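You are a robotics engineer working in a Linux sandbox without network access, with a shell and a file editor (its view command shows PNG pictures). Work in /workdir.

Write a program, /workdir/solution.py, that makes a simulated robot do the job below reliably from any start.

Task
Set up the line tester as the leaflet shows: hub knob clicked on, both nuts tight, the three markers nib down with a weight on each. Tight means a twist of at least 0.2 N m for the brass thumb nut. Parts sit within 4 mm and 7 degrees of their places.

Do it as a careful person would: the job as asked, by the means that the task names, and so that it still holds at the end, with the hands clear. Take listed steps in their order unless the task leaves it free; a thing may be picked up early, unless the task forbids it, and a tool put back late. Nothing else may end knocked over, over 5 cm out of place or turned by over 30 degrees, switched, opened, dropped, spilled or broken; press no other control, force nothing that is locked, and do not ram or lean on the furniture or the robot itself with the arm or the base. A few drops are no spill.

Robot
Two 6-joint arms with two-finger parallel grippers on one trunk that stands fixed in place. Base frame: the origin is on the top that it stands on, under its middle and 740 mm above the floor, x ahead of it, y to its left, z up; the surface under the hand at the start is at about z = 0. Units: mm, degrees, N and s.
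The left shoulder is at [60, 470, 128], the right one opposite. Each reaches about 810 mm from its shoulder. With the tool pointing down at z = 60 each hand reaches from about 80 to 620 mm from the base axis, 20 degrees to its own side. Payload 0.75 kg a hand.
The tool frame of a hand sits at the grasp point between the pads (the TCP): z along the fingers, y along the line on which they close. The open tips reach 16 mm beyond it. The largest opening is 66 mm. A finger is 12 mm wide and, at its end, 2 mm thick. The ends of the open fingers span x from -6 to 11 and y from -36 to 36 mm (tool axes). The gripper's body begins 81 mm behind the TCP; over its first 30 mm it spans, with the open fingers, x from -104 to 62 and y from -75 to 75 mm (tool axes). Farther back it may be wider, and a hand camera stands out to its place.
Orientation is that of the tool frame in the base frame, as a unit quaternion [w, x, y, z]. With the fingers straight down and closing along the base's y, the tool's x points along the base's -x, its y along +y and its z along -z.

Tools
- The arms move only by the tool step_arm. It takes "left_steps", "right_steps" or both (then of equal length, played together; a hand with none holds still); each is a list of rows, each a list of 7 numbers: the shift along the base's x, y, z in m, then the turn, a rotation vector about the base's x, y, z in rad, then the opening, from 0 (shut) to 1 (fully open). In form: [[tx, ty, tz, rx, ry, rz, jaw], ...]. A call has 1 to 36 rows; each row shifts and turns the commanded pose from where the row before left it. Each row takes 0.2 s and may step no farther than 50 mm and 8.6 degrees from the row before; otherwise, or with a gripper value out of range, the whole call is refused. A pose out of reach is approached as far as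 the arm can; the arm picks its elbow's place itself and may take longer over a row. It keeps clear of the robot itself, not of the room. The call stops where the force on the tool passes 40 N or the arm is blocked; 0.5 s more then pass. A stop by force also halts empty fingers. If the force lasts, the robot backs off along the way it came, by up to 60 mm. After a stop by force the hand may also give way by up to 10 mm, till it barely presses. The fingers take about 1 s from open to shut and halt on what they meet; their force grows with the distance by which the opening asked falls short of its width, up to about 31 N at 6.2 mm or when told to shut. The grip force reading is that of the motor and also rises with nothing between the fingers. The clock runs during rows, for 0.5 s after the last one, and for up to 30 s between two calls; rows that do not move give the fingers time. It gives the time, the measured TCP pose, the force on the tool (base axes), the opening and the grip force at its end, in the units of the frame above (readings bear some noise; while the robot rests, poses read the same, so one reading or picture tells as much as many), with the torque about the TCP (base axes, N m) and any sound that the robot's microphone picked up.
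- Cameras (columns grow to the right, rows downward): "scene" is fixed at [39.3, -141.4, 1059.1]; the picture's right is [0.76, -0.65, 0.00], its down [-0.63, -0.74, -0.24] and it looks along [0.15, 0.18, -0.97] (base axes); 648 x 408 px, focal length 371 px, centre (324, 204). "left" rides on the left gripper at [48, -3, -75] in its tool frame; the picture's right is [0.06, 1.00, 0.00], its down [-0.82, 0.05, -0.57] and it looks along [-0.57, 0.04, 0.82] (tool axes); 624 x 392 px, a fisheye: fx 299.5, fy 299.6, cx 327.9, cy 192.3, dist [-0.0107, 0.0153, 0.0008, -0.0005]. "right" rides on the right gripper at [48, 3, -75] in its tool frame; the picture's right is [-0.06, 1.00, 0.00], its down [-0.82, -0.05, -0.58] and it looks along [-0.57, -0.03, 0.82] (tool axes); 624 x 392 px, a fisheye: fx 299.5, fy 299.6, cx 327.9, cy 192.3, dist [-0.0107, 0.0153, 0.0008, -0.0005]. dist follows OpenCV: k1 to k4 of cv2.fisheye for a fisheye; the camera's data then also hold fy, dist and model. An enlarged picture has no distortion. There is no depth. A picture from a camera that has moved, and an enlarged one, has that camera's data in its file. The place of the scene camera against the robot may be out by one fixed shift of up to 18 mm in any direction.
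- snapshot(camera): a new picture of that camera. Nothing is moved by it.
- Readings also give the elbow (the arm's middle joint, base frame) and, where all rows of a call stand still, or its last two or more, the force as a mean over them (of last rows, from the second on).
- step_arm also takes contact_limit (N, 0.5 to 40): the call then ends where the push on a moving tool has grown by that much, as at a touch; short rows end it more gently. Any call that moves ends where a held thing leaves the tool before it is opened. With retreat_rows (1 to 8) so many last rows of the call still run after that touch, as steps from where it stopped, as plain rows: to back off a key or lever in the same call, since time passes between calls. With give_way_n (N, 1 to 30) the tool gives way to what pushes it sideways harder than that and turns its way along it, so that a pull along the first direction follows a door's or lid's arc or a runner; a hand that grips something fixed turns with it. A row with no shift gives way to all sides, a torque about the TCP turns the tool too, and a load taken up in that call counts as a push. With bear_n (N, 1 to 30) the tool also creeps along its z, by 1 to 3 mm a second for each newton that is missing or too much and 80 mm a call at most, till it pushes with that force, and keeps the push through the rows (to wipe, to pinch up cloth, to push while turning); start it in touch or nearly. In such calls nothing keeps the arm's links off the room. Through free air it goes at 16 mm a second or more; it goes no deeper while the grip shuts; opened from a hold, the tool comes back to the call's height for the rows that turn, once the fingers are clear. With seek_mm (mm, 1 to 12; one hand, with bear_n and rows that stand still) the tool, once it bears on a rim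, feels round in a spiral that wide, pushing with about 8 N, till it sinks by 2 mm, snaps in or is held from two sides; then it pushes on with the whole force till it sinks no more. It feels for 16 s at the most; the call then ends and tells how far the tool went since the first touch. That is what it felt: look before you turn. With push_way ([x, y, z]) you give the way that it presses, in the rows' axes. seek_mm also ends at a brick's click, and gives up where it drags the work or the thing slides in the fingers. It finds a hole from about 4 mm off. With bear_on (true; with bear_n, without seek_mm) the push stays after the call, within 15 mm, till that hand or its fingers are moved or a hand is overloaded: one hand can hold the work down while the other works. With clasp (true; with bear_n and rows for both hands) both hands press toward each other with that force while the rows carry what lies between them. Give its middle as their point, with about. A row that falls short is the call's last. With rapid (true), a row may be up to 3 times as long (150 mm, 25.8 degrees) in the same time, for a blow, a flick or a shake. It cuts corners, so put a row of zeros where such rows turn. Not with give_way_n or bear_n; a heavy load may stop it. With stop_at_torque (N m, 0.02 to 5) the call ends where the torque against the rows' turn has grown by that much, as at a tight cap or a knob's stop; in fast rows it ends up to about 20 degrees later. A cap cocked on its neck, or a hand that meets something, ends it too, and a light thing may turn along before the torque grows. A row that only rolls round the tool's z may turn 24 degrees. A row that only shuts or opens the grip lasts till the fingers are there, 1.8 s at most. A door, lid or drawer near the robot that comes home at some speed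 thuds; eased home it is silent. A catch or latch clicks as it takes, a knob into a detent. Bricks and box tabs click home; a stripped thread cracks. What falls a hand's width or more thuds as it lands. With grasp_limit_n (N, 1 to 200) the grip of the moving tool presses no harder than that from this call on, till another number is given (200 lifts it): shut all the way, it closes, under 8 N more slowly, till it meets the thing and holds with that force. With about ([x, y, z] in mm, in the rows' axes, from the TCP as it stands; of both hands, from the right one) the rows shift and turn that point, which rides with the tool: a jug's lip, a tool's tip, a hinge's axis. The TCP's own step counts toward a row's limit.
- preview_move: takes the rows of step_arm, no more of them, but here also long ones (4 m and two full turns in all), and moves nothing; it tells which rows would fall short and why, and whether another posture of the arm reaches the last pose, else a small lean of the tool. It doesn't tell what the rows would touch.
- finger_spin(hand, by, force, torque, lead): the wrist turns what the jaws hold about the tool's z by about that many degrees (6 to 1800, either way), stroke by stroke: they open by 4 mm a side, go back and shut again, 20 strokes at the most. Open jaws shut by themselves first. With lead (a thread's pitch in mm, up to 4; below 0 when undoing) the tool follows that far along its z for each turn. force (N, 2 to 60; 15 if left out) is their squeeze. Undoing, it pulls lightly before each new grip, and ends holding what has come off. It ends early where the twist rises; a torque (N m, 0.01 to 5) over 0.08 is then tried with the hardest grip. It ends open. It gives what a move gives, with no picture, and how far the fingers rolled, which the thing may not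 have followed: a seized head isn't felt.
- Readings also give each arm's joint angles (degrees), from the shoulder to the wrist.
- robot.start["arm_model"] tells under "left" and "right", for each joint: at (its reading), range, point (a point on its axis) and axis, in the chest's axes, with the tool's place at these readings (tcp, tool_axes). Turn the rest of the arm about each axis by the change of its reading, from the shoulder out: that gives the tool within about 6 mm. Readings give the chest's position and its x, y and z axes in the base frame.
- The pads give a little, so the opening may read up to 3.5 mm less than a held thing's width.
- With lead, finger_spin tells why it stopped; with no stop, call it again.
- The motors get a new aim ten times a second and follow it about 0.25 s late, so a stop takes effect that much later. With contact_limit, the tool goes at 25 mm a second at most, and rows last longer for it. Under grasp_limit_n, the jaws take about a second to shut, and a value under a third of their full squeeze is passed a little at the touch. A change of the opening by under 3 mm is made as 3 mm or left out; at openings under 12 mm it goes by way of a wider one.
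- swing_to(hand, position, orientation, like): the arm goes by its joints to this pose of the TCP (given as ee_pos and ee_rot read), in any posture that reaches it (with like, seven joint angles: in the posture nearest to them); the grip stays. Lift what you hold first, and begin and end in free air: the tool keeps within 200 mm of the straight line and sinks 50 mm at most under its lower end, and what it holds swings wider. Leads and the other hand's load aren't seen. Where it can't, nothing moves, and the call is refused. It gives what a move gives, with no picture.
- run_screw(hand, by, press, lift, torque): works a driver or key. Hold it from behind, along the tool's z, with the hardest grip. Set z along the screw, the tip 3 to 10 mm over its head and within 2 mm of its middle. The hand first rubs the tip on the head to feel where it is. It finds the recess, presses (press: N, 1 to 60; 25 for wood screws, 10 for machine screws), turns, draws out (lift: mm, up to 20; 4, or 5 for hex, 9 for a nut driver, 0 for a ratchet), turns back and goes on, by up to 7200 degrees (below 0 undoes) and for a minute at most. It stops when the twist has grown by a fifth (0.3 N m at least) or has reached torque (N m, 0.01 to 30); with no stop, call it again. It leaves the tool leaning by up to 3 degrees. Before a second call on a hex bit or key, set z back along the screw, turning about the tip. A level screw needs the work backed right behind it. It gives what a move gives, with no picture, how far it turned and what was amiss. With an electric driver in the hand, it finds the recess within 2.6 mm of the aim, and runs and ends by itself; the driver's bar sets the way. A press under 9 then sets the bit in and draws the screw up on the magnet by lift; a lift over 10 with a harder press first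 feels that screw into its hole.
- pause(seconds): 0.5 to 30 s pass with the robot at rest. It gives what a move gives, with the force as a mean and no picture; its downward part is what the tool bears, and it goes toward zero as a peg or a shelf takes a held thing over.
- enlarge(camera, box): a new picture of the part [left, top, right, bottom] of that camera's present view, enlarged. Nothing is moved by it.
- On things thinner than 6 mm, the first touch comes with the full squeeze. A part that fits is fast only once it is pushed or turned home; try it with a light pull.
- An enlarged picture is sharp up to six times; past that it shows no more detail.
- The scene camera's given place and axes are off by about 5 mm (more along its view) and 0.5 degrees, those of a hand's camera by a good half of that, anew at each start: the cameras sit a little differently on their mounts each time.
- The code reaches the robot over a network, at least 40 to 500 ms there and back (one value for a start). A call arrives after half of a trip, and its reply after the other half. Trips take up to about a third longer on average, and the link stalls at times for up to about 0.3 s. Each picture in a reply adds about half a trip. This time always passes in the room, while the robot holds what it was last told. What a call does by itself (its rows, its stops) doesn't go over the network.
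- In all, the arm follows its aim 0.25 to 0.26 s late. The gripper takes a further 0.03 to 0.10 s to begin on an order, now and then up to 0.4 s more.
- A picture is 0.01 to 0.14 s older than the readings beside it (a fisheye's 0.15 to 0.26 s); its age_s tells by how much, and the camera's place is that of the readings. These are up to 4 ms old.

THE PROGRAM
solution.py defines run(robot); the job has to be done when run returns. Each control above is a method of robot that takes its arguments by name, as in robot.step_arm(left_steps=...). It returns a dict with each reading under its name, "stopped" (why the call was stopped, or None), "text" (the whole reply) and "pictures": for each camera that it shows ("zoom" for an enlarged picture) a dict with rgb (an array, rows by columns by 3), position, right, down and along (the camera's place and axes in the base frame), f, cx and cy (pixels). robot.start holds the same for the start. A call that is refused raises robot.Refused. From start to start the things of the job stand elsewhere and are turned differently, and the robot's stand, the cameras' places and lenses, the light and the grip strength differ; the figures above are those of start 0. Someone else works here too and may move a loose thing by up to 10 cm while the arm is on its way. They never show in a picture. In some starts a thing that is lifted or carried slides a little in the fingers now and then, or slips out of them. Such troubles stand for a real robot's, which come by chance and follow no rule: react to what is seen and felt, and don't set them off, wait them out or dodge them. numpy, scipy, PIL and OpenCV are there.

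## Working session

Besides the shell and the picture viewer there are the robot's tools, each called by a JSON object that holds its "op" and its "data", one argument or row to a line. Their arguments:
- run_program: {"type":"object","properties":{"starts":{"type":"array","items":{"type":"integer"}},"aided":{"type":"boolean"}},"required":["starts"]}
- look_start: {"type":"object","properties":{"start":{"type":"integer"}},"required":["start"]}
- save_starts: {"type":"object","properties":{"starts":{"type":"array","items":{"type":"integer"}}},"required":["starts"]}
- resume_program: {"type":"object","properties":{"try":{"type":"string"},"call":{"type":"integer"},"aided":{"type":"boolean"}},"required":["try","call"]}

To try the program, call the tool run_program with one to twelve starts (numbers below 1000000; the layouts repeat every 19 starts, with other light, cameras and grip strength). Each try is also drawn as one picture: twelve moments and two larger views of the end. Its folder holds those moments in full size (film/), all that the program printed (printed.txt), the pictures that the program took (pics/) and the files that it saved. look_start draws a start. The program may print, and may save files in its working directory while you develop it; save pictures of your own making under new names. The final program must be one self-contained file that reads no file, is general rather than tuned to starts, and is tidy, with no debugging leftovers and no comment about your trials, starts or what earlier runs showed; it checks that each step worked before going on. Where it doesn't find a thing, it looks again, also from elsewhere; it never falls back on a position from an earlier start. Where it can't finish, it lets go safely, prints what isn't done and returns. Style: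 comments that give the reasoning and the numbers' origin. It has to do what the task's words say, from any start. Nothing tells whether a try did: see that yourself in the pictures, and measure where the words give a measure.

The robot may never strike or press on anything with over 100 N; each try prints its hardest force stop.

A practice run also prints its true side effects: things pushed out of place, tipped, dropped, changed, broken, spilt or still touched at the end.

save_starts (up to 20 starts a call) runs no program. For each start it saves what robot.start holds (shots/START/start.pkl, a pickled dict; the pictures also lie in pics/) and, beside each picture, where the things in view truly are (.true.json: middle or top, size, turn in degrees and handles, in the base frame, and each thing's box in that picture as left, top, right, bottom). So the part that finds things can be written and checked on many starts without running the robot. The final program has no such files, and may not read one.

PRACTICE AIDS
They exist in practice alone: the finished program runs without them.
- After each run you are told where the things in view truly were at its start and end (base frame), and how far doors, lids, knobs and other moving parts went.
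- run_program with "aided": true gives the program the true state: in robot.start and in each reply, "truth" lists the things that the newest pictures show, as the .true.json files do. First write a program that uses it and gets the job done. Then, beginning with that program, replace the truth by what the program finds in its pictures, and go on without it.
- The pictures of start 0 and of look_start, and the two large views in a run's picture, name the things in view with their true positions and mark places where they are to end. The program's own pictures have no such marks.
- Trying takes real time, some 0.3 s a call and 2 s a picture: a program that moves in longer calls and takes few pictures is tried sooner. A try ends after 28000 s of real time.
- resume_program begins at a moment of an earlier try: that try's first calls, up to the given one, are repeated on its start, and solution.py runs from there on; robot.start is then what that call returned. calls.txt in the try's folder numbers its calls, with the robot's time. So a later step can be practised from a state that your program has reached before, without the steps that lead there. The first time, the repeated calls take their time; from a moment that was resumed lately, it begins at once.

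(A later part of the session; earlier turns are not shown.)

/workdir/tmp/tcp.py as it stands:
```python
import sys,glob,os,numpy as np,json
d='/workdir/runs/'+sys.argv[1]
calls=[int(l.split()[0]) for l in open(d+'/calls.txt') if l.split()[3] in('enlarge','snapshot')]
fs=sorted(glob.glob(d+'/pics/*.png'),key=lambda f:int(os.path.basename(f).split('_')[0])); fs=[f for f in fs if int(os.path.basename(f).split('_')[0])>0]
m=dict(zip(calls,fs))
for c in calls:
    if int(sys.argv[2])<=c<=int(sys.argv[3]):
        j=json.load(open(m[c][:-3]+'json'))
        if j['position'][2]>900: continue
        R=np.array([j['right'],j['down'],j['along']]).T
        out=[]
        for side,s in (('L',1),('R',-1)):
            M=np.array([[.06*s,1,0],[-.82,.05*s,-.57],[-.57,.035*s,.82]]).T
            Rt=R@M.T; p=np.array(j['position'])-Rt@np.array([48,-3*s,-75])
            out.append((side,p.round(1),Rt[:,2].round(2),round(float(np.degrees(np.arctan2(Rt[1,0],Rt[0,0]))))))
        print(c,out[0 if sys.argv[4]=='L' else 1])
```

View /workdir/tmp/m.png

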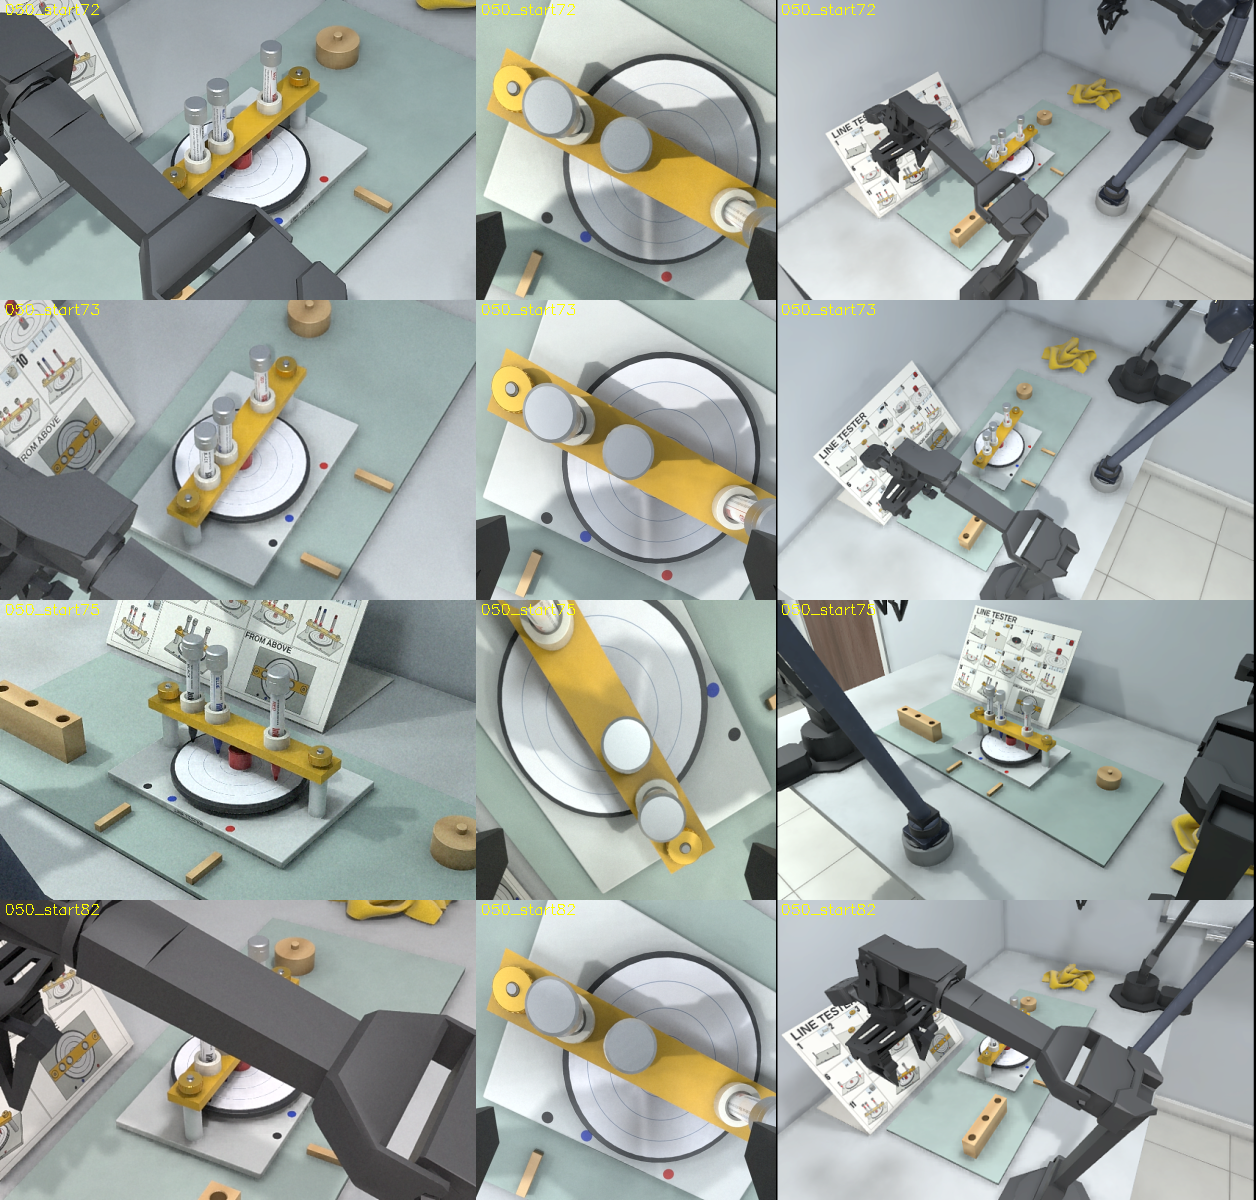

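{"op": "run_program", "data": {
  "starts": [77,78,80,81]
}}

```text
start 77: the program ran to its end; ended at 2725 s after 1030 calls; force stops 0; side effects: none; picture: runs/051_start77/film.png
truly, at the start (base frame, mm): bearing ring middle [320.0, -419.0, 10.0], turned -15.0 degrees; black turntable middle [401.0, 240.0, 24.0], turned -90.0 degrees; round test card middle [409.0, -300.0, 40.0], turned -90.0 degrees; spacer sleeve middle [487.0, -32.0, 38.0], turned -162.0 degrees; spacer sleeve middle [273.0, -235.0, 38.0], turned 14.0 degrees; yellow bridge middle [209.0, -30.0, 25.0], turned -90.0 degrees; guide bush middle [244.0, -323.0, 23.0], turned -161.0 degrees; black sample marker middle [268.0, 245.0, 82.0], turned -90.0 degrees; steel weight middle [396.0, 396.0, 11.0], turned 49.0 degrees; guide bush middle [187.0, -228.0, 23.0], turned -15.0 degrees; blue sample marker middle [268.0, 185.0, 82.0], turned -90.0 degrees; steel weight middle [201.0, 144.0, 20.0], turned -164.0 degrees; guide bush middle [418.0, -397.0, 23.0], turned 170.0 degrees; red sample marker middle [268.0, 305.0, 82.0], turned -90.0 degrees; steel weight middle [213.0, 291.0, 20.0], turned -134.0 degrees; red hub knob middle [227.0, -401.0, 21.0], turned 144.0 degrees
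truly, at the end (base frame, mm): black turntable middle [356.0, -29.0, 44.0], turned -165.0 degrees; round test card middle [357.0, -30.0, 38.0], turned -29.0 degrees; spacer sleeve middle [356.0, 85.0, 50.0], turned 176.0 degrees; spacer sleeve middle [356.0, -144.0, 50.0], turned 13.0 degrees; yellow bridge middle [356.0, -29.0, 85.0], turned -90.0 degrees; guide bush middle [356.0, -84.0, 93.0], turned -85.0 degrees; black sample marker middle [357.0, 45.0, 108.0], turned 59.0 degrees; steel weight middle [358.0, 44.0, 173.0], turned -175.0 degrees; guide bush middle [356.0, 5.0, 93.0], turned 137.0 degrees; blue sample marker middle [357.0, 4.0, 108.0], turned 48.0 degrees; steel weight middle [358.0, 3.0, 173.0], turned 1.0 degrees; guide bush middle [357.0, 45.0, 93.0], turned 67.0 degrees; red sample marker middle [356.0, -85.0, 108.0], turned -2.0 degrees; steel weight middle [355.0, -86.0, 173.0], turned 137.0 degrees; red hub knob middle [356.0, -29.0, 51.0], turned 54.0 degrees; brass thumb nut middle [356.0, -144.0, 98.0], turned -14.0 degrees
A nut is tight: the wrist read 0.31 N m.
A nut is tight: the wrist read 0.31 N m.
Trouble: the bush is not where it was.
The line tester is set up.

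start 78: the program ran to its end; ended at 2685 s after 1050 calls; force stops 0; side effects: none; picture: runs/051_start78/film.png
truly, at the start (base frame, mm): bearing ring middle [268.0, -309.0, 13.0], turned 71.0 degrees; black turntable middle [401.0, 240.0, 24.0], turned -90.0 degrees; round test card middle [409.0, -300.0, 40.0], turned -90.0 degrees; spacer sleeve middle [371.0, -439.0, 10.0], turned -2.0 degrees; spacer sleeve middle [301.0, -228.0, 38.0], turned -77.0 degrees; yellow bridge middle [209.0, -30.0, 25.0], turned -90.0 degrees; guide bush middle [362.0, -213.0, 23.0], turned 3.0 degrees; black sample marker middle [268.0, 245.0, 82.0], turned -90.0 degrees; steel weight middle [245.0, 343.0, 20.0], turned 123.0 degrees; guide bush middle [257.0, -390.0, 23.0], turned 84.0 degrees; blue sample marker middle [268.0, 185.0, 82.0], turned -90.0 degrees; steel weight middle [210.0, 198.0, 20.0], turned -154.0 degrees; guide bush middle [103.0, -222.0, 14.0], turned -95.0 degrees; red sample marker middle [268.0, 305.0, 82.0], turned -90.0 degrees; steel weight middle [179.0, 368.0, 12.0], turned -155.0 degrees; red hub knob middle [214.0, -375.0, 21.0], turned -90.0 degrees
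truly, at the end (base frame, mm): black turntable middle [358.0, -30.0, 44.0], turned 46.0 degrees; round test card middle [359.0, -30.0, 38.0], turned -84.0 degrees; spacer sleeve middle [360.0, 85.0, 50.0], turned -136.0 degrees; spacer sleeve middle [357.0, -144.0, 50.0], turned -114.0 degrees; yellow bridge middle [358.0, -30.0, 85.0], turned -91.0 degrees; guide bush middle [359.0, 4.0, 93.0], turned -108.0 degrees; black sample marker middle [358.0, 45.0, 108.0], turned 104.0 degrees; steel weight middle [359.0, -87.0, 173.0], turned 167.0 degrees; guide bush middle [359.0, 45.0, 93.0], turned -36.0 degrees; blue sample marker middle [358.0, 3.0, 108.0], turned 2.0 degrees; steel weight middle [357.0, 1.0, 173.0], turned 85.0 degrees; guide bush middle [358.0, -85.0, 93.0], turned 7.0 degrees; red sample marker middle [358.0, -86.0, 108.0], turned -32.0 degrees; steel weight middle [357.0, 45.0, 173.0], turned -51.0 degrees; red hub knob middle [358.0, -30.0, 51.0], turned -16.0 degrees; brass thumb nut middle [356.0, -144.0, 98.0], turned -106.0 degrees
Trouble: the right arm stopped: stopped in row 7 (right hand): the held thing left the tool; the commanded pose is now the measured one.
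A nut is tight: the wrist read 0.31 N m.
Trouble: the left arm stopped: stopped in row 9 (left hand): the held thing left the tool; the commanded pose is now the measured one.
A nut is tight: the wrist read 0.31 N m.
The line tester is set up.

start 80: the program ran to its end; ended at 3381 s after 1619 calls; force stops 0; side effects: none; picture: runs/051_start80/film.png
truly, at the start (base frame, mm): bearing ring middle [324.0, -126.0, 13.0], turned 124.0 degrees; black turntable middle [398.0, 427.0, 24.0], turned 169.0 degrees; round test card middle [409.0, -200.0, 40.0], turned -90.0 degrees; spacer sleeve middle [292.0, 228.0, 38.0], turned -5.0 degrees; spacer sleeve middle [448.0, -91.0, 38.0], turned 150.0 degrees; yellow bridge middle [209.0, 70.0, 25.0], turned -90.0 degrees; guide bush middle [199.0, -226.0, 23.0], turned 124.0 degrees; black sample marker middle [268.0, 345.0, 82.0], turned -90.0 degrees; steel weight middle [199.0, 416.0, 20.0], turned 76.0 degrees; guide bush middle [216.0, -130.0, 23.0], turned 22.0 degrees; blue sample marker middle [268.0, 285.0, 82.0], turned -90.0 degrees; steel weight middle [204.0, 277.0, 20.0], turned 97.0 degrees; guide bush middle [300.0, -380.0, 14.0], turned 124.0 degrees; red sample marker middle [269.0, 403.0, 82.0], turned -101.0 degrees; steel weight middle [313.0, 270.0, 20.0], turned 17.0 degrees; red hub knob middle [196.0, -288.0, 21.0], turned -122.0 degrees
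truly, at the end (base frame, mm): bearing ring middle [358.0, 71.0, 25.0], turned 168.0 degrees; black turntable middle [358.0, 71.0, 44.0], turned 128.0 degrees; round test card middle [358.0, 70.0, 38.0], turned -130.0 degrees; spacer sleeve middle [357.0, 184.0, 50.0], turned 26.0 degrees; spacer sleeve middle [359.0, -43.0, 50.0], turned 165.0 degrees; yellow bridge middle [358.0, 71.0, 85.0], turned -90.0 degrees; guide bush middle [358.0, 15.0, 93.0], turned -25.0 degrees; black sample marker middle [357.0, 144.0, 108.0], turned 77.0 degrees; steel weight middle [360.0, 14.0, 173.0], turned -163.0 degrees; guide bush middle [358.0, 105.0, 93.0], turned 171.0 degrees; blue sample marker middle [196.0, 95.0, 17.0], turned -53.0 degrees; steel weight middle [358.0, 104.0, 118.0], turned 98.0 degrees; guide bush middle [358.0, 144.0, 93.0], turned 17.0 degrees; red sample marker middle [358.0, 15.0, 108.0], turned -101.0 degrees; steel weight middle [358.0, 104.0, 140.0], turned 64.0 degrees; brass thumb nut middle [359.0, -43.0, 98.0], turned 113.0 degrees
A nut is tight: the wrist read 0.31 N m.
A nut is tight: the wrist read 0.33 N m.
Trouble: the weight is not where it was put.
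Trouble: the weight is not where it was put.
Trouble: no way to take the weight.
Trouble: no way to take the weight.
Trouble: no way to take the weight.
Trouble: no way to take the weight.
Trouble: no way to take the weight.
Trouble: no way to take the weight.
Trouble: no way to take the weight.
Trouble: no way to take the weight.
Giving up: 8 attempts have failed.
Not done: weight.

start 81: the program ran to its end; ended at 1722 s after 772 calls; force stops 0; side effects: none; picture: runs/051_start81/film.png
truly, at the start (base frame, mm): bearing ring middle [315.0, -200.0, 13.0], turned 172.0 degrees; black turntable middle [395.0, 296.0, 24.0], turned 90.0 degrees; round test card middle [409.0, -300.0, 40.0], turned -90.0 degrees; spacer sleeve middle [282.0, -300.0, 38.0], turned 73.0 degrees; spacer sleeve middle [416.0, -440.0, 10.0], turned -1.0 degrees; yellow bridge middle [209.0, -30.0, 25.0], turned -90.0 degrees; guide bush middle [214.0, -205.0, 23.0], turned -90.0 degrees; black sample marker middle [268.0, 245.0, 82.0], turned -90.0 degrees; steel weight middle [485.0, 136.0, 20.0], turned -100.0 degrees; guide bush middle [321.0, -254.0, 23.0], turned -161.0 degrees; blue sample marker middle [268.0, 186.0, 82.0], turned -90.0 degrees; steel weight middle [277.0, 369.0, 12.0], turned -3.0 degrees; guide bush middle [232.0, -262.0, 23.0], turned 26.0 degrees; red sample marker middle [268.0, 305.0, 82.0], turned -90.0 degrees; steel weight middle [194.0, 328.0, 20.0], turned 135.0 degrees; red hub knob middle [214.0, -375.0, 21.0], turned -90.0 degrees
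truly, at the end (base frame, mm): bearing ring middle [358.0, -30.0, 25.0], turned 141.0 degrees; black turntable middle [358.0, -30.0, 44.0], turned -149.0 degrees; round test card middle [358.0, -30.0, 38.0], turned -131.0 degrees; spacer sleeve middle [358.0, -144.0, 50.0], turned 73.0 degrees; spacer sleeve middle [358.0, 84.0, 50.0], turned -106.0 degrees; yellow bridge middle [358.0, -30.0, 85.0], turned -90.0 degrees; guide bush middle [358.0, 4.0, 93.0], turned 41.0 degrees; black sample marker middle [359.0, 45.0, 108.0], turned 0.0 degrees; steel weight middle [357.0, 1.0, 173.0], turned -115.0 degrees; guide bush middle [358.0, -85.0, 93.0], turned -147.0 degrees; blue sample marker middle [358.0, 3.0, 108.0], turned -12.0 degrees; steel weight middle [360.0, 45.0, 173.0], turned 153.0 degrees; guide bush middle [359.0, 45.0, 93.0], turned -138.0 degrees; red sample marker middle [357.0, -85.0, 108.0], turned 0.0 degrees; steel weight middle [356.0, -86.0, 173.0], turned 30.0 degrees; red hub knob middle [358.0, -30.0, 51.0], turned 179.0 degrees
A nut is tight: the wrist read 0.31 N m.
A nut is tight: the wrist read 0.32 N m.
The line tester is set up.
```

```bash
cd /workdir; cp -r src tmp/src_049; cat dev/seq.py dev/pics.py; ls runs/051_start80/film
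```

```text
"""seq.py RUN [a b]: calls of a plain run; S = scene picture, L/R hand pictures (w = wide)"""
import sys,glob,os,json
d='/workdir/runs/'+sys.argv[1]; rows=[l.split() for l in open(d+'/calls.txt')]
fs=sorted(glob.glob(d+'/pics/*.json'),key=lambda f:int(os.path.basename(f).split('_')[0])); sc=json.load(open(d+'/pics/000_scene.json'))['position']; fs=iter([f for f in fs if int(os.path.basename(f).split('_')[0])>0])
out=[]
for r in rows:
    t={'step_arm':'.','swing_to':'~'}.get(r[3])
    if not t: j=json.load(open(next(fs))); t='S' if j['position']==sc else 'w' if j['f']<345 else 'p'; t=t if r[3]=='enlarge' else 'O'
    out.append((int(r[0]),float(r[1]),t))
if len(sys.argv)>2: print(' '.join('%d%s%s'%(c,t,'%.0f'%(s-out[c-2][1]) if t in '.~' else '') for c,s,t in out if int(sys.argv[2])<=c<=int(sys.argv[3])))
else: print(' '.join('%d(%ds)'%(c,s) for k,(c,s,t) in enumerate(out) if t=='S' and out[k-1][2] not in 'SO'))
"""pics.py RUN cols scale calls...: montage of the pictures taken at these calls of a plain run"""
import sys,glob,os,cv2,numpy as np,json
d='/workdir/runs/'+sys.argv[1]; cols=int(sys.argv[2]); sc=float(sys.argv[3])
calls=[int(l.split()[0]) for l in open(d+'/calls.txt') if l.split()[3] in('enlarge','snapshot')]
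fs=sorted(glob.glob(d+'/pics/*.png'),key=lambda f:int(os.path.basename(f).split('_')[0])); fs=[f for f in fs if int(os.path.basename(f).split('_')[0])>0]
print(len(calls),len(fs)); m=dict(zip(calls,fs)); ims=[]
for c in map(int,sys.argv[4:]):
    im=cv2.imread(m[c]); im=np.clip(255*(im/np.percentile(im,99.5))**.7,0,255).astype(np.uint8); o=np.zeros((624,648,3),np.uint8); o[:im.shape[0],:im.shape[1]]=im[:624,:648]
    o=cv2.resize(o,None,fx=sc,fy=sc,interpolation=cv2.INTER_AREA); cv2.putText(o,str(c),(4,16),0,.6,(0,255,255),1); ims.append(o); j=json.load(open(m[c][:-3]+'json')); print(c,os.path.basename(m[c]),j['position'],j['along'])
while len(ims)%cols: ims.append(0*ims[0])
cv2.imwrite('/workdir/tmp/m.png',np.vstack([np.hstack(ims[k:k+cols]) for k in range(0,len(ims),cols)]))
00_0s.png
01_85s.png
02_200s.png
03_410s.png
04_792s.png
05_1091s.png
06_1548s.png
07_2000s.png
08_2506s.png
09_2816s.png
10_3147s.png
11_3381s.png
```

View /workdir/runs/051_start80/film.png

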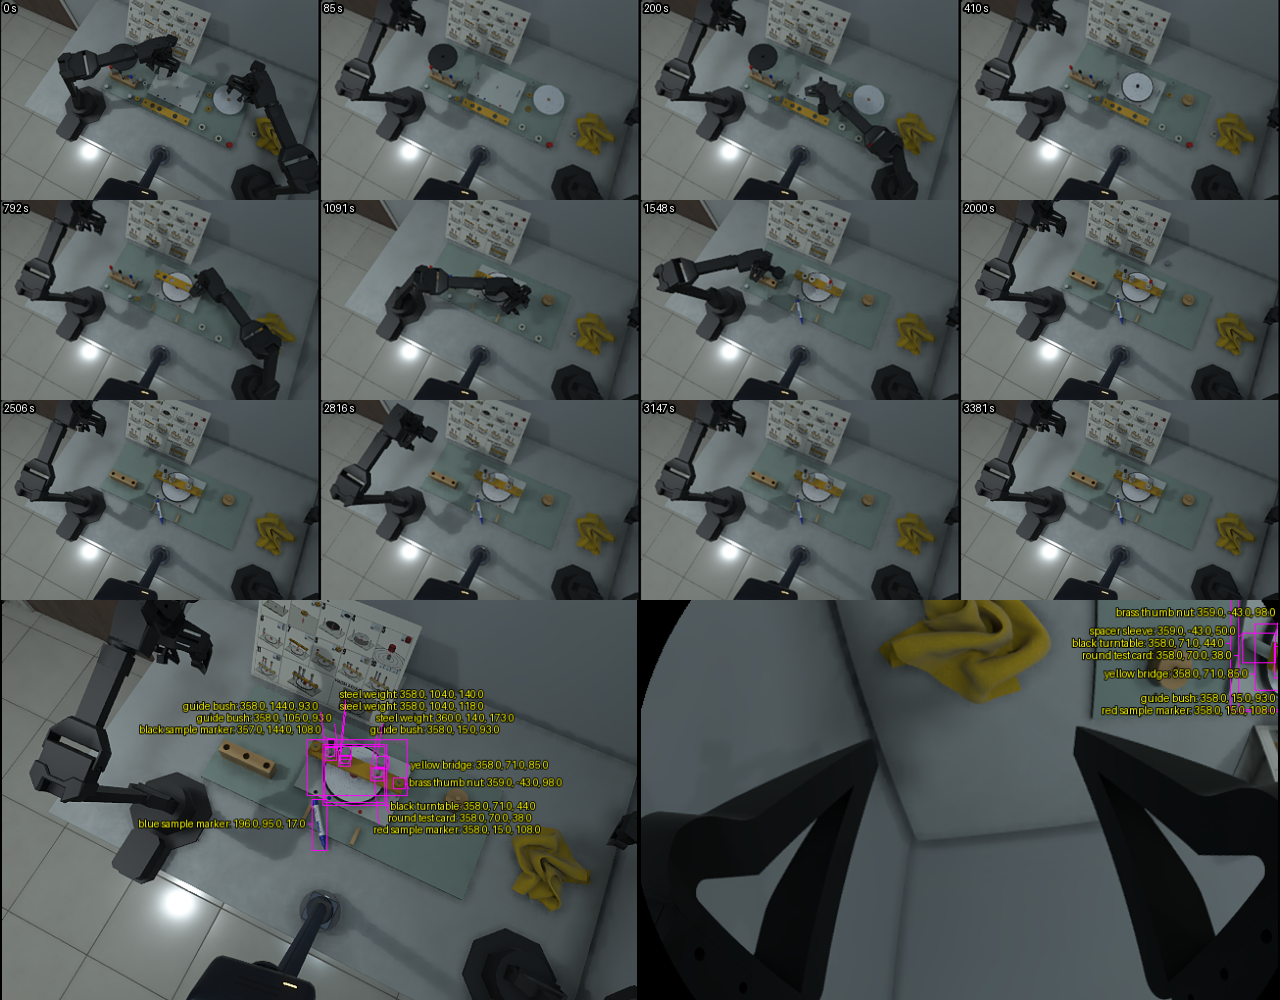

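```bash
cd /workdir && awk '$2>1230 && $2<1620 {print $1}' runs/051_start80/calls.txt | sed -n '1p;$p'; dev/py dev/seq.py 051_start80 $(awk '$2>1230 && $2<1620 {print $1}' runs/051_start80/calls.txt | sed -n '1p;$p'); dev/py tmp/tcp.py 051_start80 $(awk '$2>1230 && $2<1620 {print $1}' runs/051_start80/calls.txt | sed -n '1p;$p') L | sed 's/array//g'
```

```text
531
687
531.38 532.4 533w 534p 535.3 536.3 537.2 538.1 539.3 540p 541.8 542w 543p 544.3 545.2 546.1 547.3 548p 549.13 550.8 551.2 552w 553p 554.3 555.2 556.2 557.2 558.2 559.1 560.2 561p 562.9 563.4 564w 565p 566w 567.3 568.2 569.2 570.3 571.2 572.1 573.3 574p 575.10 576.2 577w 578p 579.3 580.2 581.1 582.3 583p 584.9 585.1 586w 587p 588.3 589w 590p 591p 592.3 593.3 594.3 595.2 596.2 597.3 598.3 599.3 600.2 601.2 602w 603p 604p 605.3 606.2 607.3 608.3 609.2 610.3 611.2 612.3 613.3 614.3 615.2 616.2 617w 618p 619p 620.3 621.2 622.3 623.3 624.3 625.2 626.2 627.3 628.1 629.3 630p 631.8 632w 633p 634.3 635.2 636.1 637.3 638p 639.9 640.5 641w 642p 643p 644.3 645.2 646.2 647.2 648.2 649.1 650.3 651p 652.9 653.2 654w 655p 656.3 657.2 658.1 659.3 660p 661.9 662.3 663w 664p 665p 666.3 667.2 668.2 669.2 670.2 671.1 672.3 673p 674.10 675w 676p 677.3 678.3 679.3 680.2 681.1 682.2 683p 684.9 685w 686p 687p
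533 ('L', ([ 306.2, -374.7,   66.6]), ([-0.18, -0.63, -0.75]), -110)
534 ('L', ([ 306.2, -374.7,   66.6]), ([-0.18, -0.63, -0.75]), -110)
540 ('L', ([ 303.2, -374.4,   53.8]), ([-0.18, -0.63, -0.75]), -109)
542 ('L', ([ 255.9, -112.9,   53.4]), ([-0.57,  0.53, -0.63]), -50)
543 ('L', ([ 255.9, -112.9,   53.4]), ([-0.57,  0.53, -0.63]), -50)
548 ('L', ([ 252.7, -115.7,   76.7]), ([-0.57,  0.52, -0.63]), -50)
552 ('L', ([ 225.8, -118.2,   84.5]), ([ 0.38, -0.4 , -0.83]), 131)
553 ('L', ([ 225.8, -118.2,   84.5]), ([ 0.38, -0.4 , -0.83]), 131)
561 ('L', ([ 224.8, -117.9,   63.2]), ([ 0.37, -0.39, -0.84]), 131)
564 ('L', ([349. , 151.1, 125.9]), ([ 0.03, -0.84, -0.54]), -93)
565 ('L', ([349. , 151.1, 125.9]), ([ 0.03, -0.84, -0.54]), -93)
566 ('L', ([349. , 151.1, 125.9]), ([ 0.03, -0.84, -0.54]), -93)
574 ('L', ([348. , 151.6, 126.9]), ([ 0.02, -0.82, -0.57]), -94)
577 ('L', ([272.4, 276.7, 186.2]), ([-0.04,  0.12, -0.99]), 134)
578 ('L', ([272.4, 276.7, 186.2]), ([-0.04,  0.12, -0.99]), 134)
583 ('L', ([270.7, 279.3, 210.5]), ([-0.05,  0.13, -0.99]), 134)
586 ('L', ([356.9, 101.8, 250.8]), ([ 0.  , -0.2 , -0.98]), -106)
587 ('L', ([356.9, 101.8, 250.8]), ([ 0.  , -0.2 , -0.98]), -106)
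589 ('L', ([357.8,  99.9, 248.7]), ([-0.15, -0.37, -0.92]), -121)
590 ('L', ([357.8,  99.9, 248.7]), ([-0.15, -0.37, -0.92]), -121)
591 ('L', ([357.8,  99.9, 248.7]), ([-0.15, -0.37, -0.92]), -121)
602 ('L', ([356.1, 101.3, 248.6]), ([-0.16, -0.36, -0.92]), -121)
603 ('L', ([356.1, 101.3, 248.6]), ([-0.16, -0.36, -0.92]), -121)
604 ('L', ([356.1, 101.3, 248.6]), ([-0.16, -0.36, -0.92]), -121)
617 ('L', ([355.4, 101.6, 247.3]), ([-0.16, -0.36, -0.92]), -121)
618 ('L', ([355.4, 101.6, 247.3]), ([-0.16, -0.36, -0.92]), -121)
619 ('L', ([355.4, 101.6, 247.3]), ([-0.16, -0.36, -0.92]), -121)
630 ('L', ([353.3,  99.1, 208.7]), ([-0.17, -0.37, -0.91]), -121)
632 ('L', ([268. , 409.3, 183.6]), ([ 0.03, -0.38, -0.92]), -92)
633 ('L', ([268. , 409.3, 183.6]), ([ 0.03, -0.38, -0.92]), -92)
638 ('L', ([264.6, 408.6, 205.8]), ([ 0.03, -0.35, -0.93]), -92)
641 ('L', ([355.5,  13.2, 250.3]), ([ 0.06, -0.45, -0.89]), -91)
642 ('L', ([355.5,  13.2, 250.3]), ([ 0.06, -0.45, -0.89]), -91)
643 ('L', ([355.5,  13.2, 250.3]), ([ 0.06, -0.45, -0.89]), -91)
651 ('L', ([351.8,  13.6, 210.3]), ([ 0.05, -0.44, -0.9 ]), -92)
654 ('L', ([269.5, 337.3, 188.6]), ([ 0.08,  0.18, -0.98]), 89)
655 ('L', ([269.5, 337.3, 188.6]), ([ 0.08,  0.18, -0.98]), 89)
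660 ('L', ([266.5, 336.9, 211.7]), ([ 0.08,  0.18, -0.98]), 88)
663 ('L', ([356.4, 141.7, 250.9]), ([ 0.02, -0.2 , -0.98]), -106)
664 ('L', ([356.4, 141.7, 250.9]), ([ 0.02, -0.2 , -0.98]), -106)
665 ('L', ([356.4, 141.7, 250.9]), ([ 0.02, -0.2 , -0.98]), -106)
673 ('L', ([356.1, 145.2, 213.7]), ([ 0.02, -0.2 , -0.98]), -106)
675 ('L', ([316.5, 263.4,  65.6]), ([-0.09,  0.09, -0.99]), 149)
676 ('L', ([316.5, 263.4,  65.6]), ([-0.09,  0.09, -0.99]), 149)
683 ('L', ([314.6, 264.6,  58.8]), ([-0.1 ,  0.1 , -0.99]), 149)
685 ('L', ([369.7, 118.7, 214.6]), ([-0.02, -0.14, -0.99]), -121)
686 ('L', ([369.7, 118.7, 214.6]), ([-0.02, -0.14, -0.99]), -121)
687 ('L', ([369.7, 118.7, 214.6]), ([-0.02, -0.14, -0.99]), -121)
```

```bash
cd /workdir; ls; cmp solution.py tmp/solution_049.py && echo same; dev/py dev/pics.py 051_start80 4 0.5 583 587 590 591 603 618 630 687; wc -l src/*
```

```text
dev
pics
runs
shots
solution.py
src
start0
tmp
same
858 858
583 638_zoom.png [239.2, 302.2, 290.6] [0.3757, -0.2815, -0.883]
587 642_zoom.png [346.5, 70.7, 333.6] [0.124, 0.3821, -0.9158]
590 646_zoom.png [349.3, 87.9, 336.5] [0.1127, 0.1664, -0.9796]
591 647_zoom.png [349.3, 87.9, 336.5] [0.1127, 0.1664, -0.9796]
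603 659_zoom.png [347.8, 88.8, 336.4] [0.1102, 0.1715, -0.979]
618 674_zoom.png [347.4, 89.4, 335.1] [0.1067, 0.1687, -0.9799]
630 687_zoom.png [346.1, 87.6, 296.7] [0.0985, 0.1609, -0.982]
687 745_zoom.png [349.3, 87.1, 295.3] [0.2442, 0.3843, -0.8904]
   264 src/10_geometry.py
   213 src/20_vision.py
    86 src/30_kit.py
   148 src/40_arm.py
   268 src/45_hand.py
   142 src/48_search.py
   486 src/50_bench.py
   173 src/60_plan.py
   425 src/70_job.py
   223 src/80_run.py
  2428 total
```

```bash
cd /workdir; cat src/80_run.py
```

```text
# ---------------------------------------------------------------------------
# The job.
# ---------------------------------------------------------------------------

ATTEMPTS = 8
# How far a weight may lean off, round by round: the task's 4 mm, less a margin as long as that can be had.
LEANS = (3, 3, 3, 3.1, 3.2, 3.3, 3.5, 4)


class Step:
    """One line of the leaflet: a kind of part, its seat, the height at which it meets what takes it, and that."""

    def __init__(self, kind, y, z, mouth, host=None, fall=0):
        self.kind, self.y, self.z, self.depth, self.host, self.part = kind, y, z, mouth - z, host, None
        self.short = {KNOB: 3, NUT: THREAD}.get(kind, 0)  # by so much it stays off its seat till pressed or turned
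        self.fall = fall  # by so much it is let slide down by itself


def sits(part, seat, short=0):
    """Whether a part is on its seat, or up to so much short of it.

    Its post or hole centres it better than a picture tells: beside them it would be 12 mm off or
    more. A knob or nut gets the benefit of the doubt, since pulling at it would lift the tester.
    Only a bush can hold a marker upright, and only a marker a weight at that height.
    """
    doubt = 3 if part.kind is WEIGHT else 2 if part.kind in MARKERS.values() else 1.6 if short else 1
    miss = (part.T - seat)[:3, 3]
    return (length(miss[:2]) < 6.5 * doubt and -4 * doubt < miss[2] < short + 3.2 * min(doubt, 2)
            and angle(part.T[:3, 2], Z) < 5.5 * DEG * doubt)


def lean(part, seat):
    """How far a part's middle is off the axis of its seat."""
    return length(apply(inv(seat), part.centre)[:2])


class Job:
    def __init__(self, robot):
        self.bench = Bench(robot)
        self.fitter = Fitter(self.bench)
        self.mishaps = (Trouble, robot.Refused)
        self.steps = []

    def begin(self):
        self.bench.look_for_tester()
        self.bench.survey()
        self.steps = self.leaflet()

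    def leaflet(self):
        """Each marker goes into the hole beside the dot of its colour.

        The thin ring jams if it is pushed down its spindle, and a push on a marker tips the turntable.
        """
        colours = max(itertools.permutations(MARKERS),
                      key=lambda order: sum(self.bench.dots[pair] for pair in zip(HOLES, order)))
        turntable, bridge = Step(TURNTABLE, 0, 29, SPINDLE_TOP), Step(BRIDGE, 0, 79, POST_TOP)
        bushes = [Step(BUSH, y, 79, 91, bridge) for y in HOLES]
        markers = [Step(MARKERS[colour], bush.y, 39, 107, bush, fall=5) for colour, bush in zip(colours, bushes)]
        return [Step(RING, 0, PLATE_TOP, SPINDLE_TOP, fall=11), turntable, Step(CARD, 0, 37, 59, turntable),
                Step(KNOB, 0, 39, 59, turntable), *(Step(SLEEVE, y, PLATE_TOP, POST_TOP) for y in POSTS), bridge,
                *(Step(NUT, y, 91, POST_TOP) for y in POSTS), *bushes, *markers,
                *(Step(WEIGHT, marker.y, 162, 177, marker, fall=5) for marker in markers)]

    def seat(self, step):
        return self.bench.plate.T @ shift(0, step.y, step.z)

    def next_leg(self, part, seat, rise):
        """The best plan for a part's next move among those that the robot will carry out."""
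        planner = self.fitter.planner
        for _ in range(ATTEMPTS):
            # Where there is no way with room to spare, the fingertips may brush what the part lies on.
            legs = (planner.first_leg(part, seat, rise, slack) for slack in (0, 2, 4))
            cost, *leg = next((leg for leg in legs if leg[0] < np.inf), [np.inf])
            if cost == np.inf:
                raise Trouble(f'no way to take the {part.name}')
            hand, _, tool, _ = leg
            if not self.fitter.is_barred(hand, tool):
                break
            planner.failed += [tool] * 3  # unlike a mishap, a refusal is sure to come again
        return leg

    def fetch(self, part, seat, rise):
        """Gets a part into a hand that can put it on its seat, by way of other places if need be."""
        fitter = self.fitter
        if part.kind is CARD:
            cost, *leg = fitter.planner.card_leg(part, seat)
            if cost == np.inf:
                raise Trouble('no way to take the card')
            fitter.pick_card(leg[0], part, *leg[1:])
            return leg[0]
        for _ in range(6):
            hand, hold, tool, place = self.next_leg(part, seat, rise)
            part.T = tool @ hold
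            if part.kind is TURNTABLE:  # once held it fills the picture, so the arm is located at its goal beforehand
                fitter.go_to(hand, shift(z=60) @ fitter.tool_for(hand, part, place, hold, rise))
                self.bench.locate(hand)
            fitter.pick(hand, part, tool)
            if place is seat:
                return hand
            fitter.put(hand, place)
            fitter.let_go(hand)
        raise Trouble(f'the {part.name} does not come to lie as planned')

    def mount(self, step):
        bench, fitter, seat = self.bench, self.fitter, self.seat(step)
        loose = [part for part in bench.parts if part.kind is step.kind and not part.mounted]
        if not loose:
            raise Trouble(f'no {step.kind.name} is to be seen')
        part = min(loose, key=lambda part: length(part.centre - seat[:3, 3]))
        hand, height = None, step.short + step.fall
        if not sits(part, seat, step.short):
            hand = self.fetch(part, seat, step.depth + 20)
            if step.kind is CARD:
                fitter.put_card(hand, seat)
            else:
                fitter.put(hand, seat @ shift(z=height), step.depth - height, step.host and step.host.part)
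        elif step.kind is NUT or step.kind is WEIGHT and lean(part, seat) > LEANS[0]:
            off = (part.T - seat)[:3, 3] * (X + Y)
            hand, tool = fitter.best_hand(part, holds(step.kind))
            fitter.grip(hand, part, tool)
            height = (part.T - seat)[2, 3]
            if step.kind is WEIGHT:
                fitter.straighten(hand, off)
        if step.kind is NUT:
            fitter.tighten(hand, seat, height)
        if hand and hand.part:
            fitter.let_go(hand, np.clip((hand.T @ hand.hold - seat)[2, 3], 0, step.fall))
        if step.kind is KNOB:
            fitter.press_home(part)
        if step.short:  # pressing and twisting may shift the plate
            bench.follow_plate()
        if not sits(part, self.seat(step)):
            raise Trouble(f'the {part.name} does not sit in its place')
        step.part, part.mounted, part.T = part, True, self.seat(step)

    def weight_views(self, weights):
        """Close views of these weights, placed by what lies under them."""
        bench = self.bench
        # The bridge and its bushes show best, but have 1 mm of play on the plate; the nuts have none.
        groups = [[bench.plate, *(step.part for step in self.steps if step.kind in kinds)]
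                  for kinds in ((TURNTABLE, BRIDGE, BUSH, NUT), (NUT,))]
        return [bench.refine(view, groups, weight.centre) for weight in weights for view in bench.close_views(weight)]

    def shows_on_seat(self, step, part, views=None):
        """Looks closely for a part on its seat, or on the way down to it. A weight may lean with its marker."""
        bench, seat = self.bench, self.seat(step)
        if step.kind is not WEIGHT:
            guesses = [shift(z=rise) @ seat for rise in np.arange(0, step.short + 1, 3)]
            return bench.confirm(part, guesses, bench.close_views(part))

        def leaning(foot):  # about the middle of the bush, 69 mm below
            return pose(foot, align(Z, foot - seat[:3, 3] + 69 * Z))
        guesses = [seat] + [leaning(apply(seat, (x, y, 0))) for x in range(-18, 19, 4) for y in (-6, -2, 2, 6)]
        if not bench.confirm(part, guesses, views or self.weight_views([part]), 0.4):
            return False
        part.T = leaning(part.T[:3, 3])
        step.host.part.T = part.T @ shift(z=step.host.z - step.z)
        return True

    def free_hands(self):
        for hand in sorted(self.bench.hands, key=lambda hand: -hand.T[2, 3]):
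            self.fitter.free(hand)

    def recover(self, step):
        """Frees the hands, and finds out anew how things stand."""
        bench = self.bench
        self.fitter.planner.failed += [hand.aim for hand in bench.hands]
        self.free_hands()
        bench.follow_plate()
        # A part that was let go or let fall over its seat may well be on it.
        part = step.kind.at(self.seat(step))
        bench.parts = [other for other in bench.parts if other.kind is not step.kind or other.mounted
                       or length((other.centre - part.centre)[:2]) > 30]
        if bench.missing(step.kind) and self.shows_on_seat(step, part):
            bench.parts.append(part)
        else:
            bench.survey()

    def insist(self, action, remedy):
        for attempt in range(ATTEMPTS):
            try:
                if attempt:
                    remedy()
                return action()
            except self.mishaps as mishap:
                print(f'Trouble: {mishap}.')
        raise Trouble(f'{ATTEMPTS} attempts have failed')

    def review(self, within):
        """A weight in its place proves all that is under it. One that is farther off is due again.

        Each is fitted in the views of all three, since views from one side alone err by up to 1 mm.
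        """
        self.bench.follow_plate()
        steps = [step for step in self.steps if step.kind is WEIGHT and step.part]
        views = self.weight_views([step.part for step in steps])
        for step in steps:
            if not self.shows_on_seat(step, step.part, views) or lean(step.part, self.seat(step)) > within:
                step.part.mounted, step.part = False, None

    def work(self):
        self.insist(self.begin, self.free_hands)
        for within in LEANS:
            for step in self.steps:
                if not step.part:
                    self.insist(functools.partial(self.mount, step), functools.partial(self.recover, step))
            self.insist(functools.partial(self.review, within), self.free_hands)
            if all(step.part for step in self.steps):
                break


def run(robot):
    job = Job(robot)
    try:
        job.work()
    except Trouble as trouble:
        print(f'Giving up: {trouble}.')
    finally:
        for hand in job.bench.hands * 2:  # twice, in case one hand is in the other's way
            with contextlib.suppress(*job.mishaps):
                job.fitter.free(hand)
    undone = [step.kind.name for step in job.steps if not step.part] if job.steps else ['the whole job']
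    print(f'Not done: {", ".join(undone)}.' if undone else 'The line tester is set up.')
```

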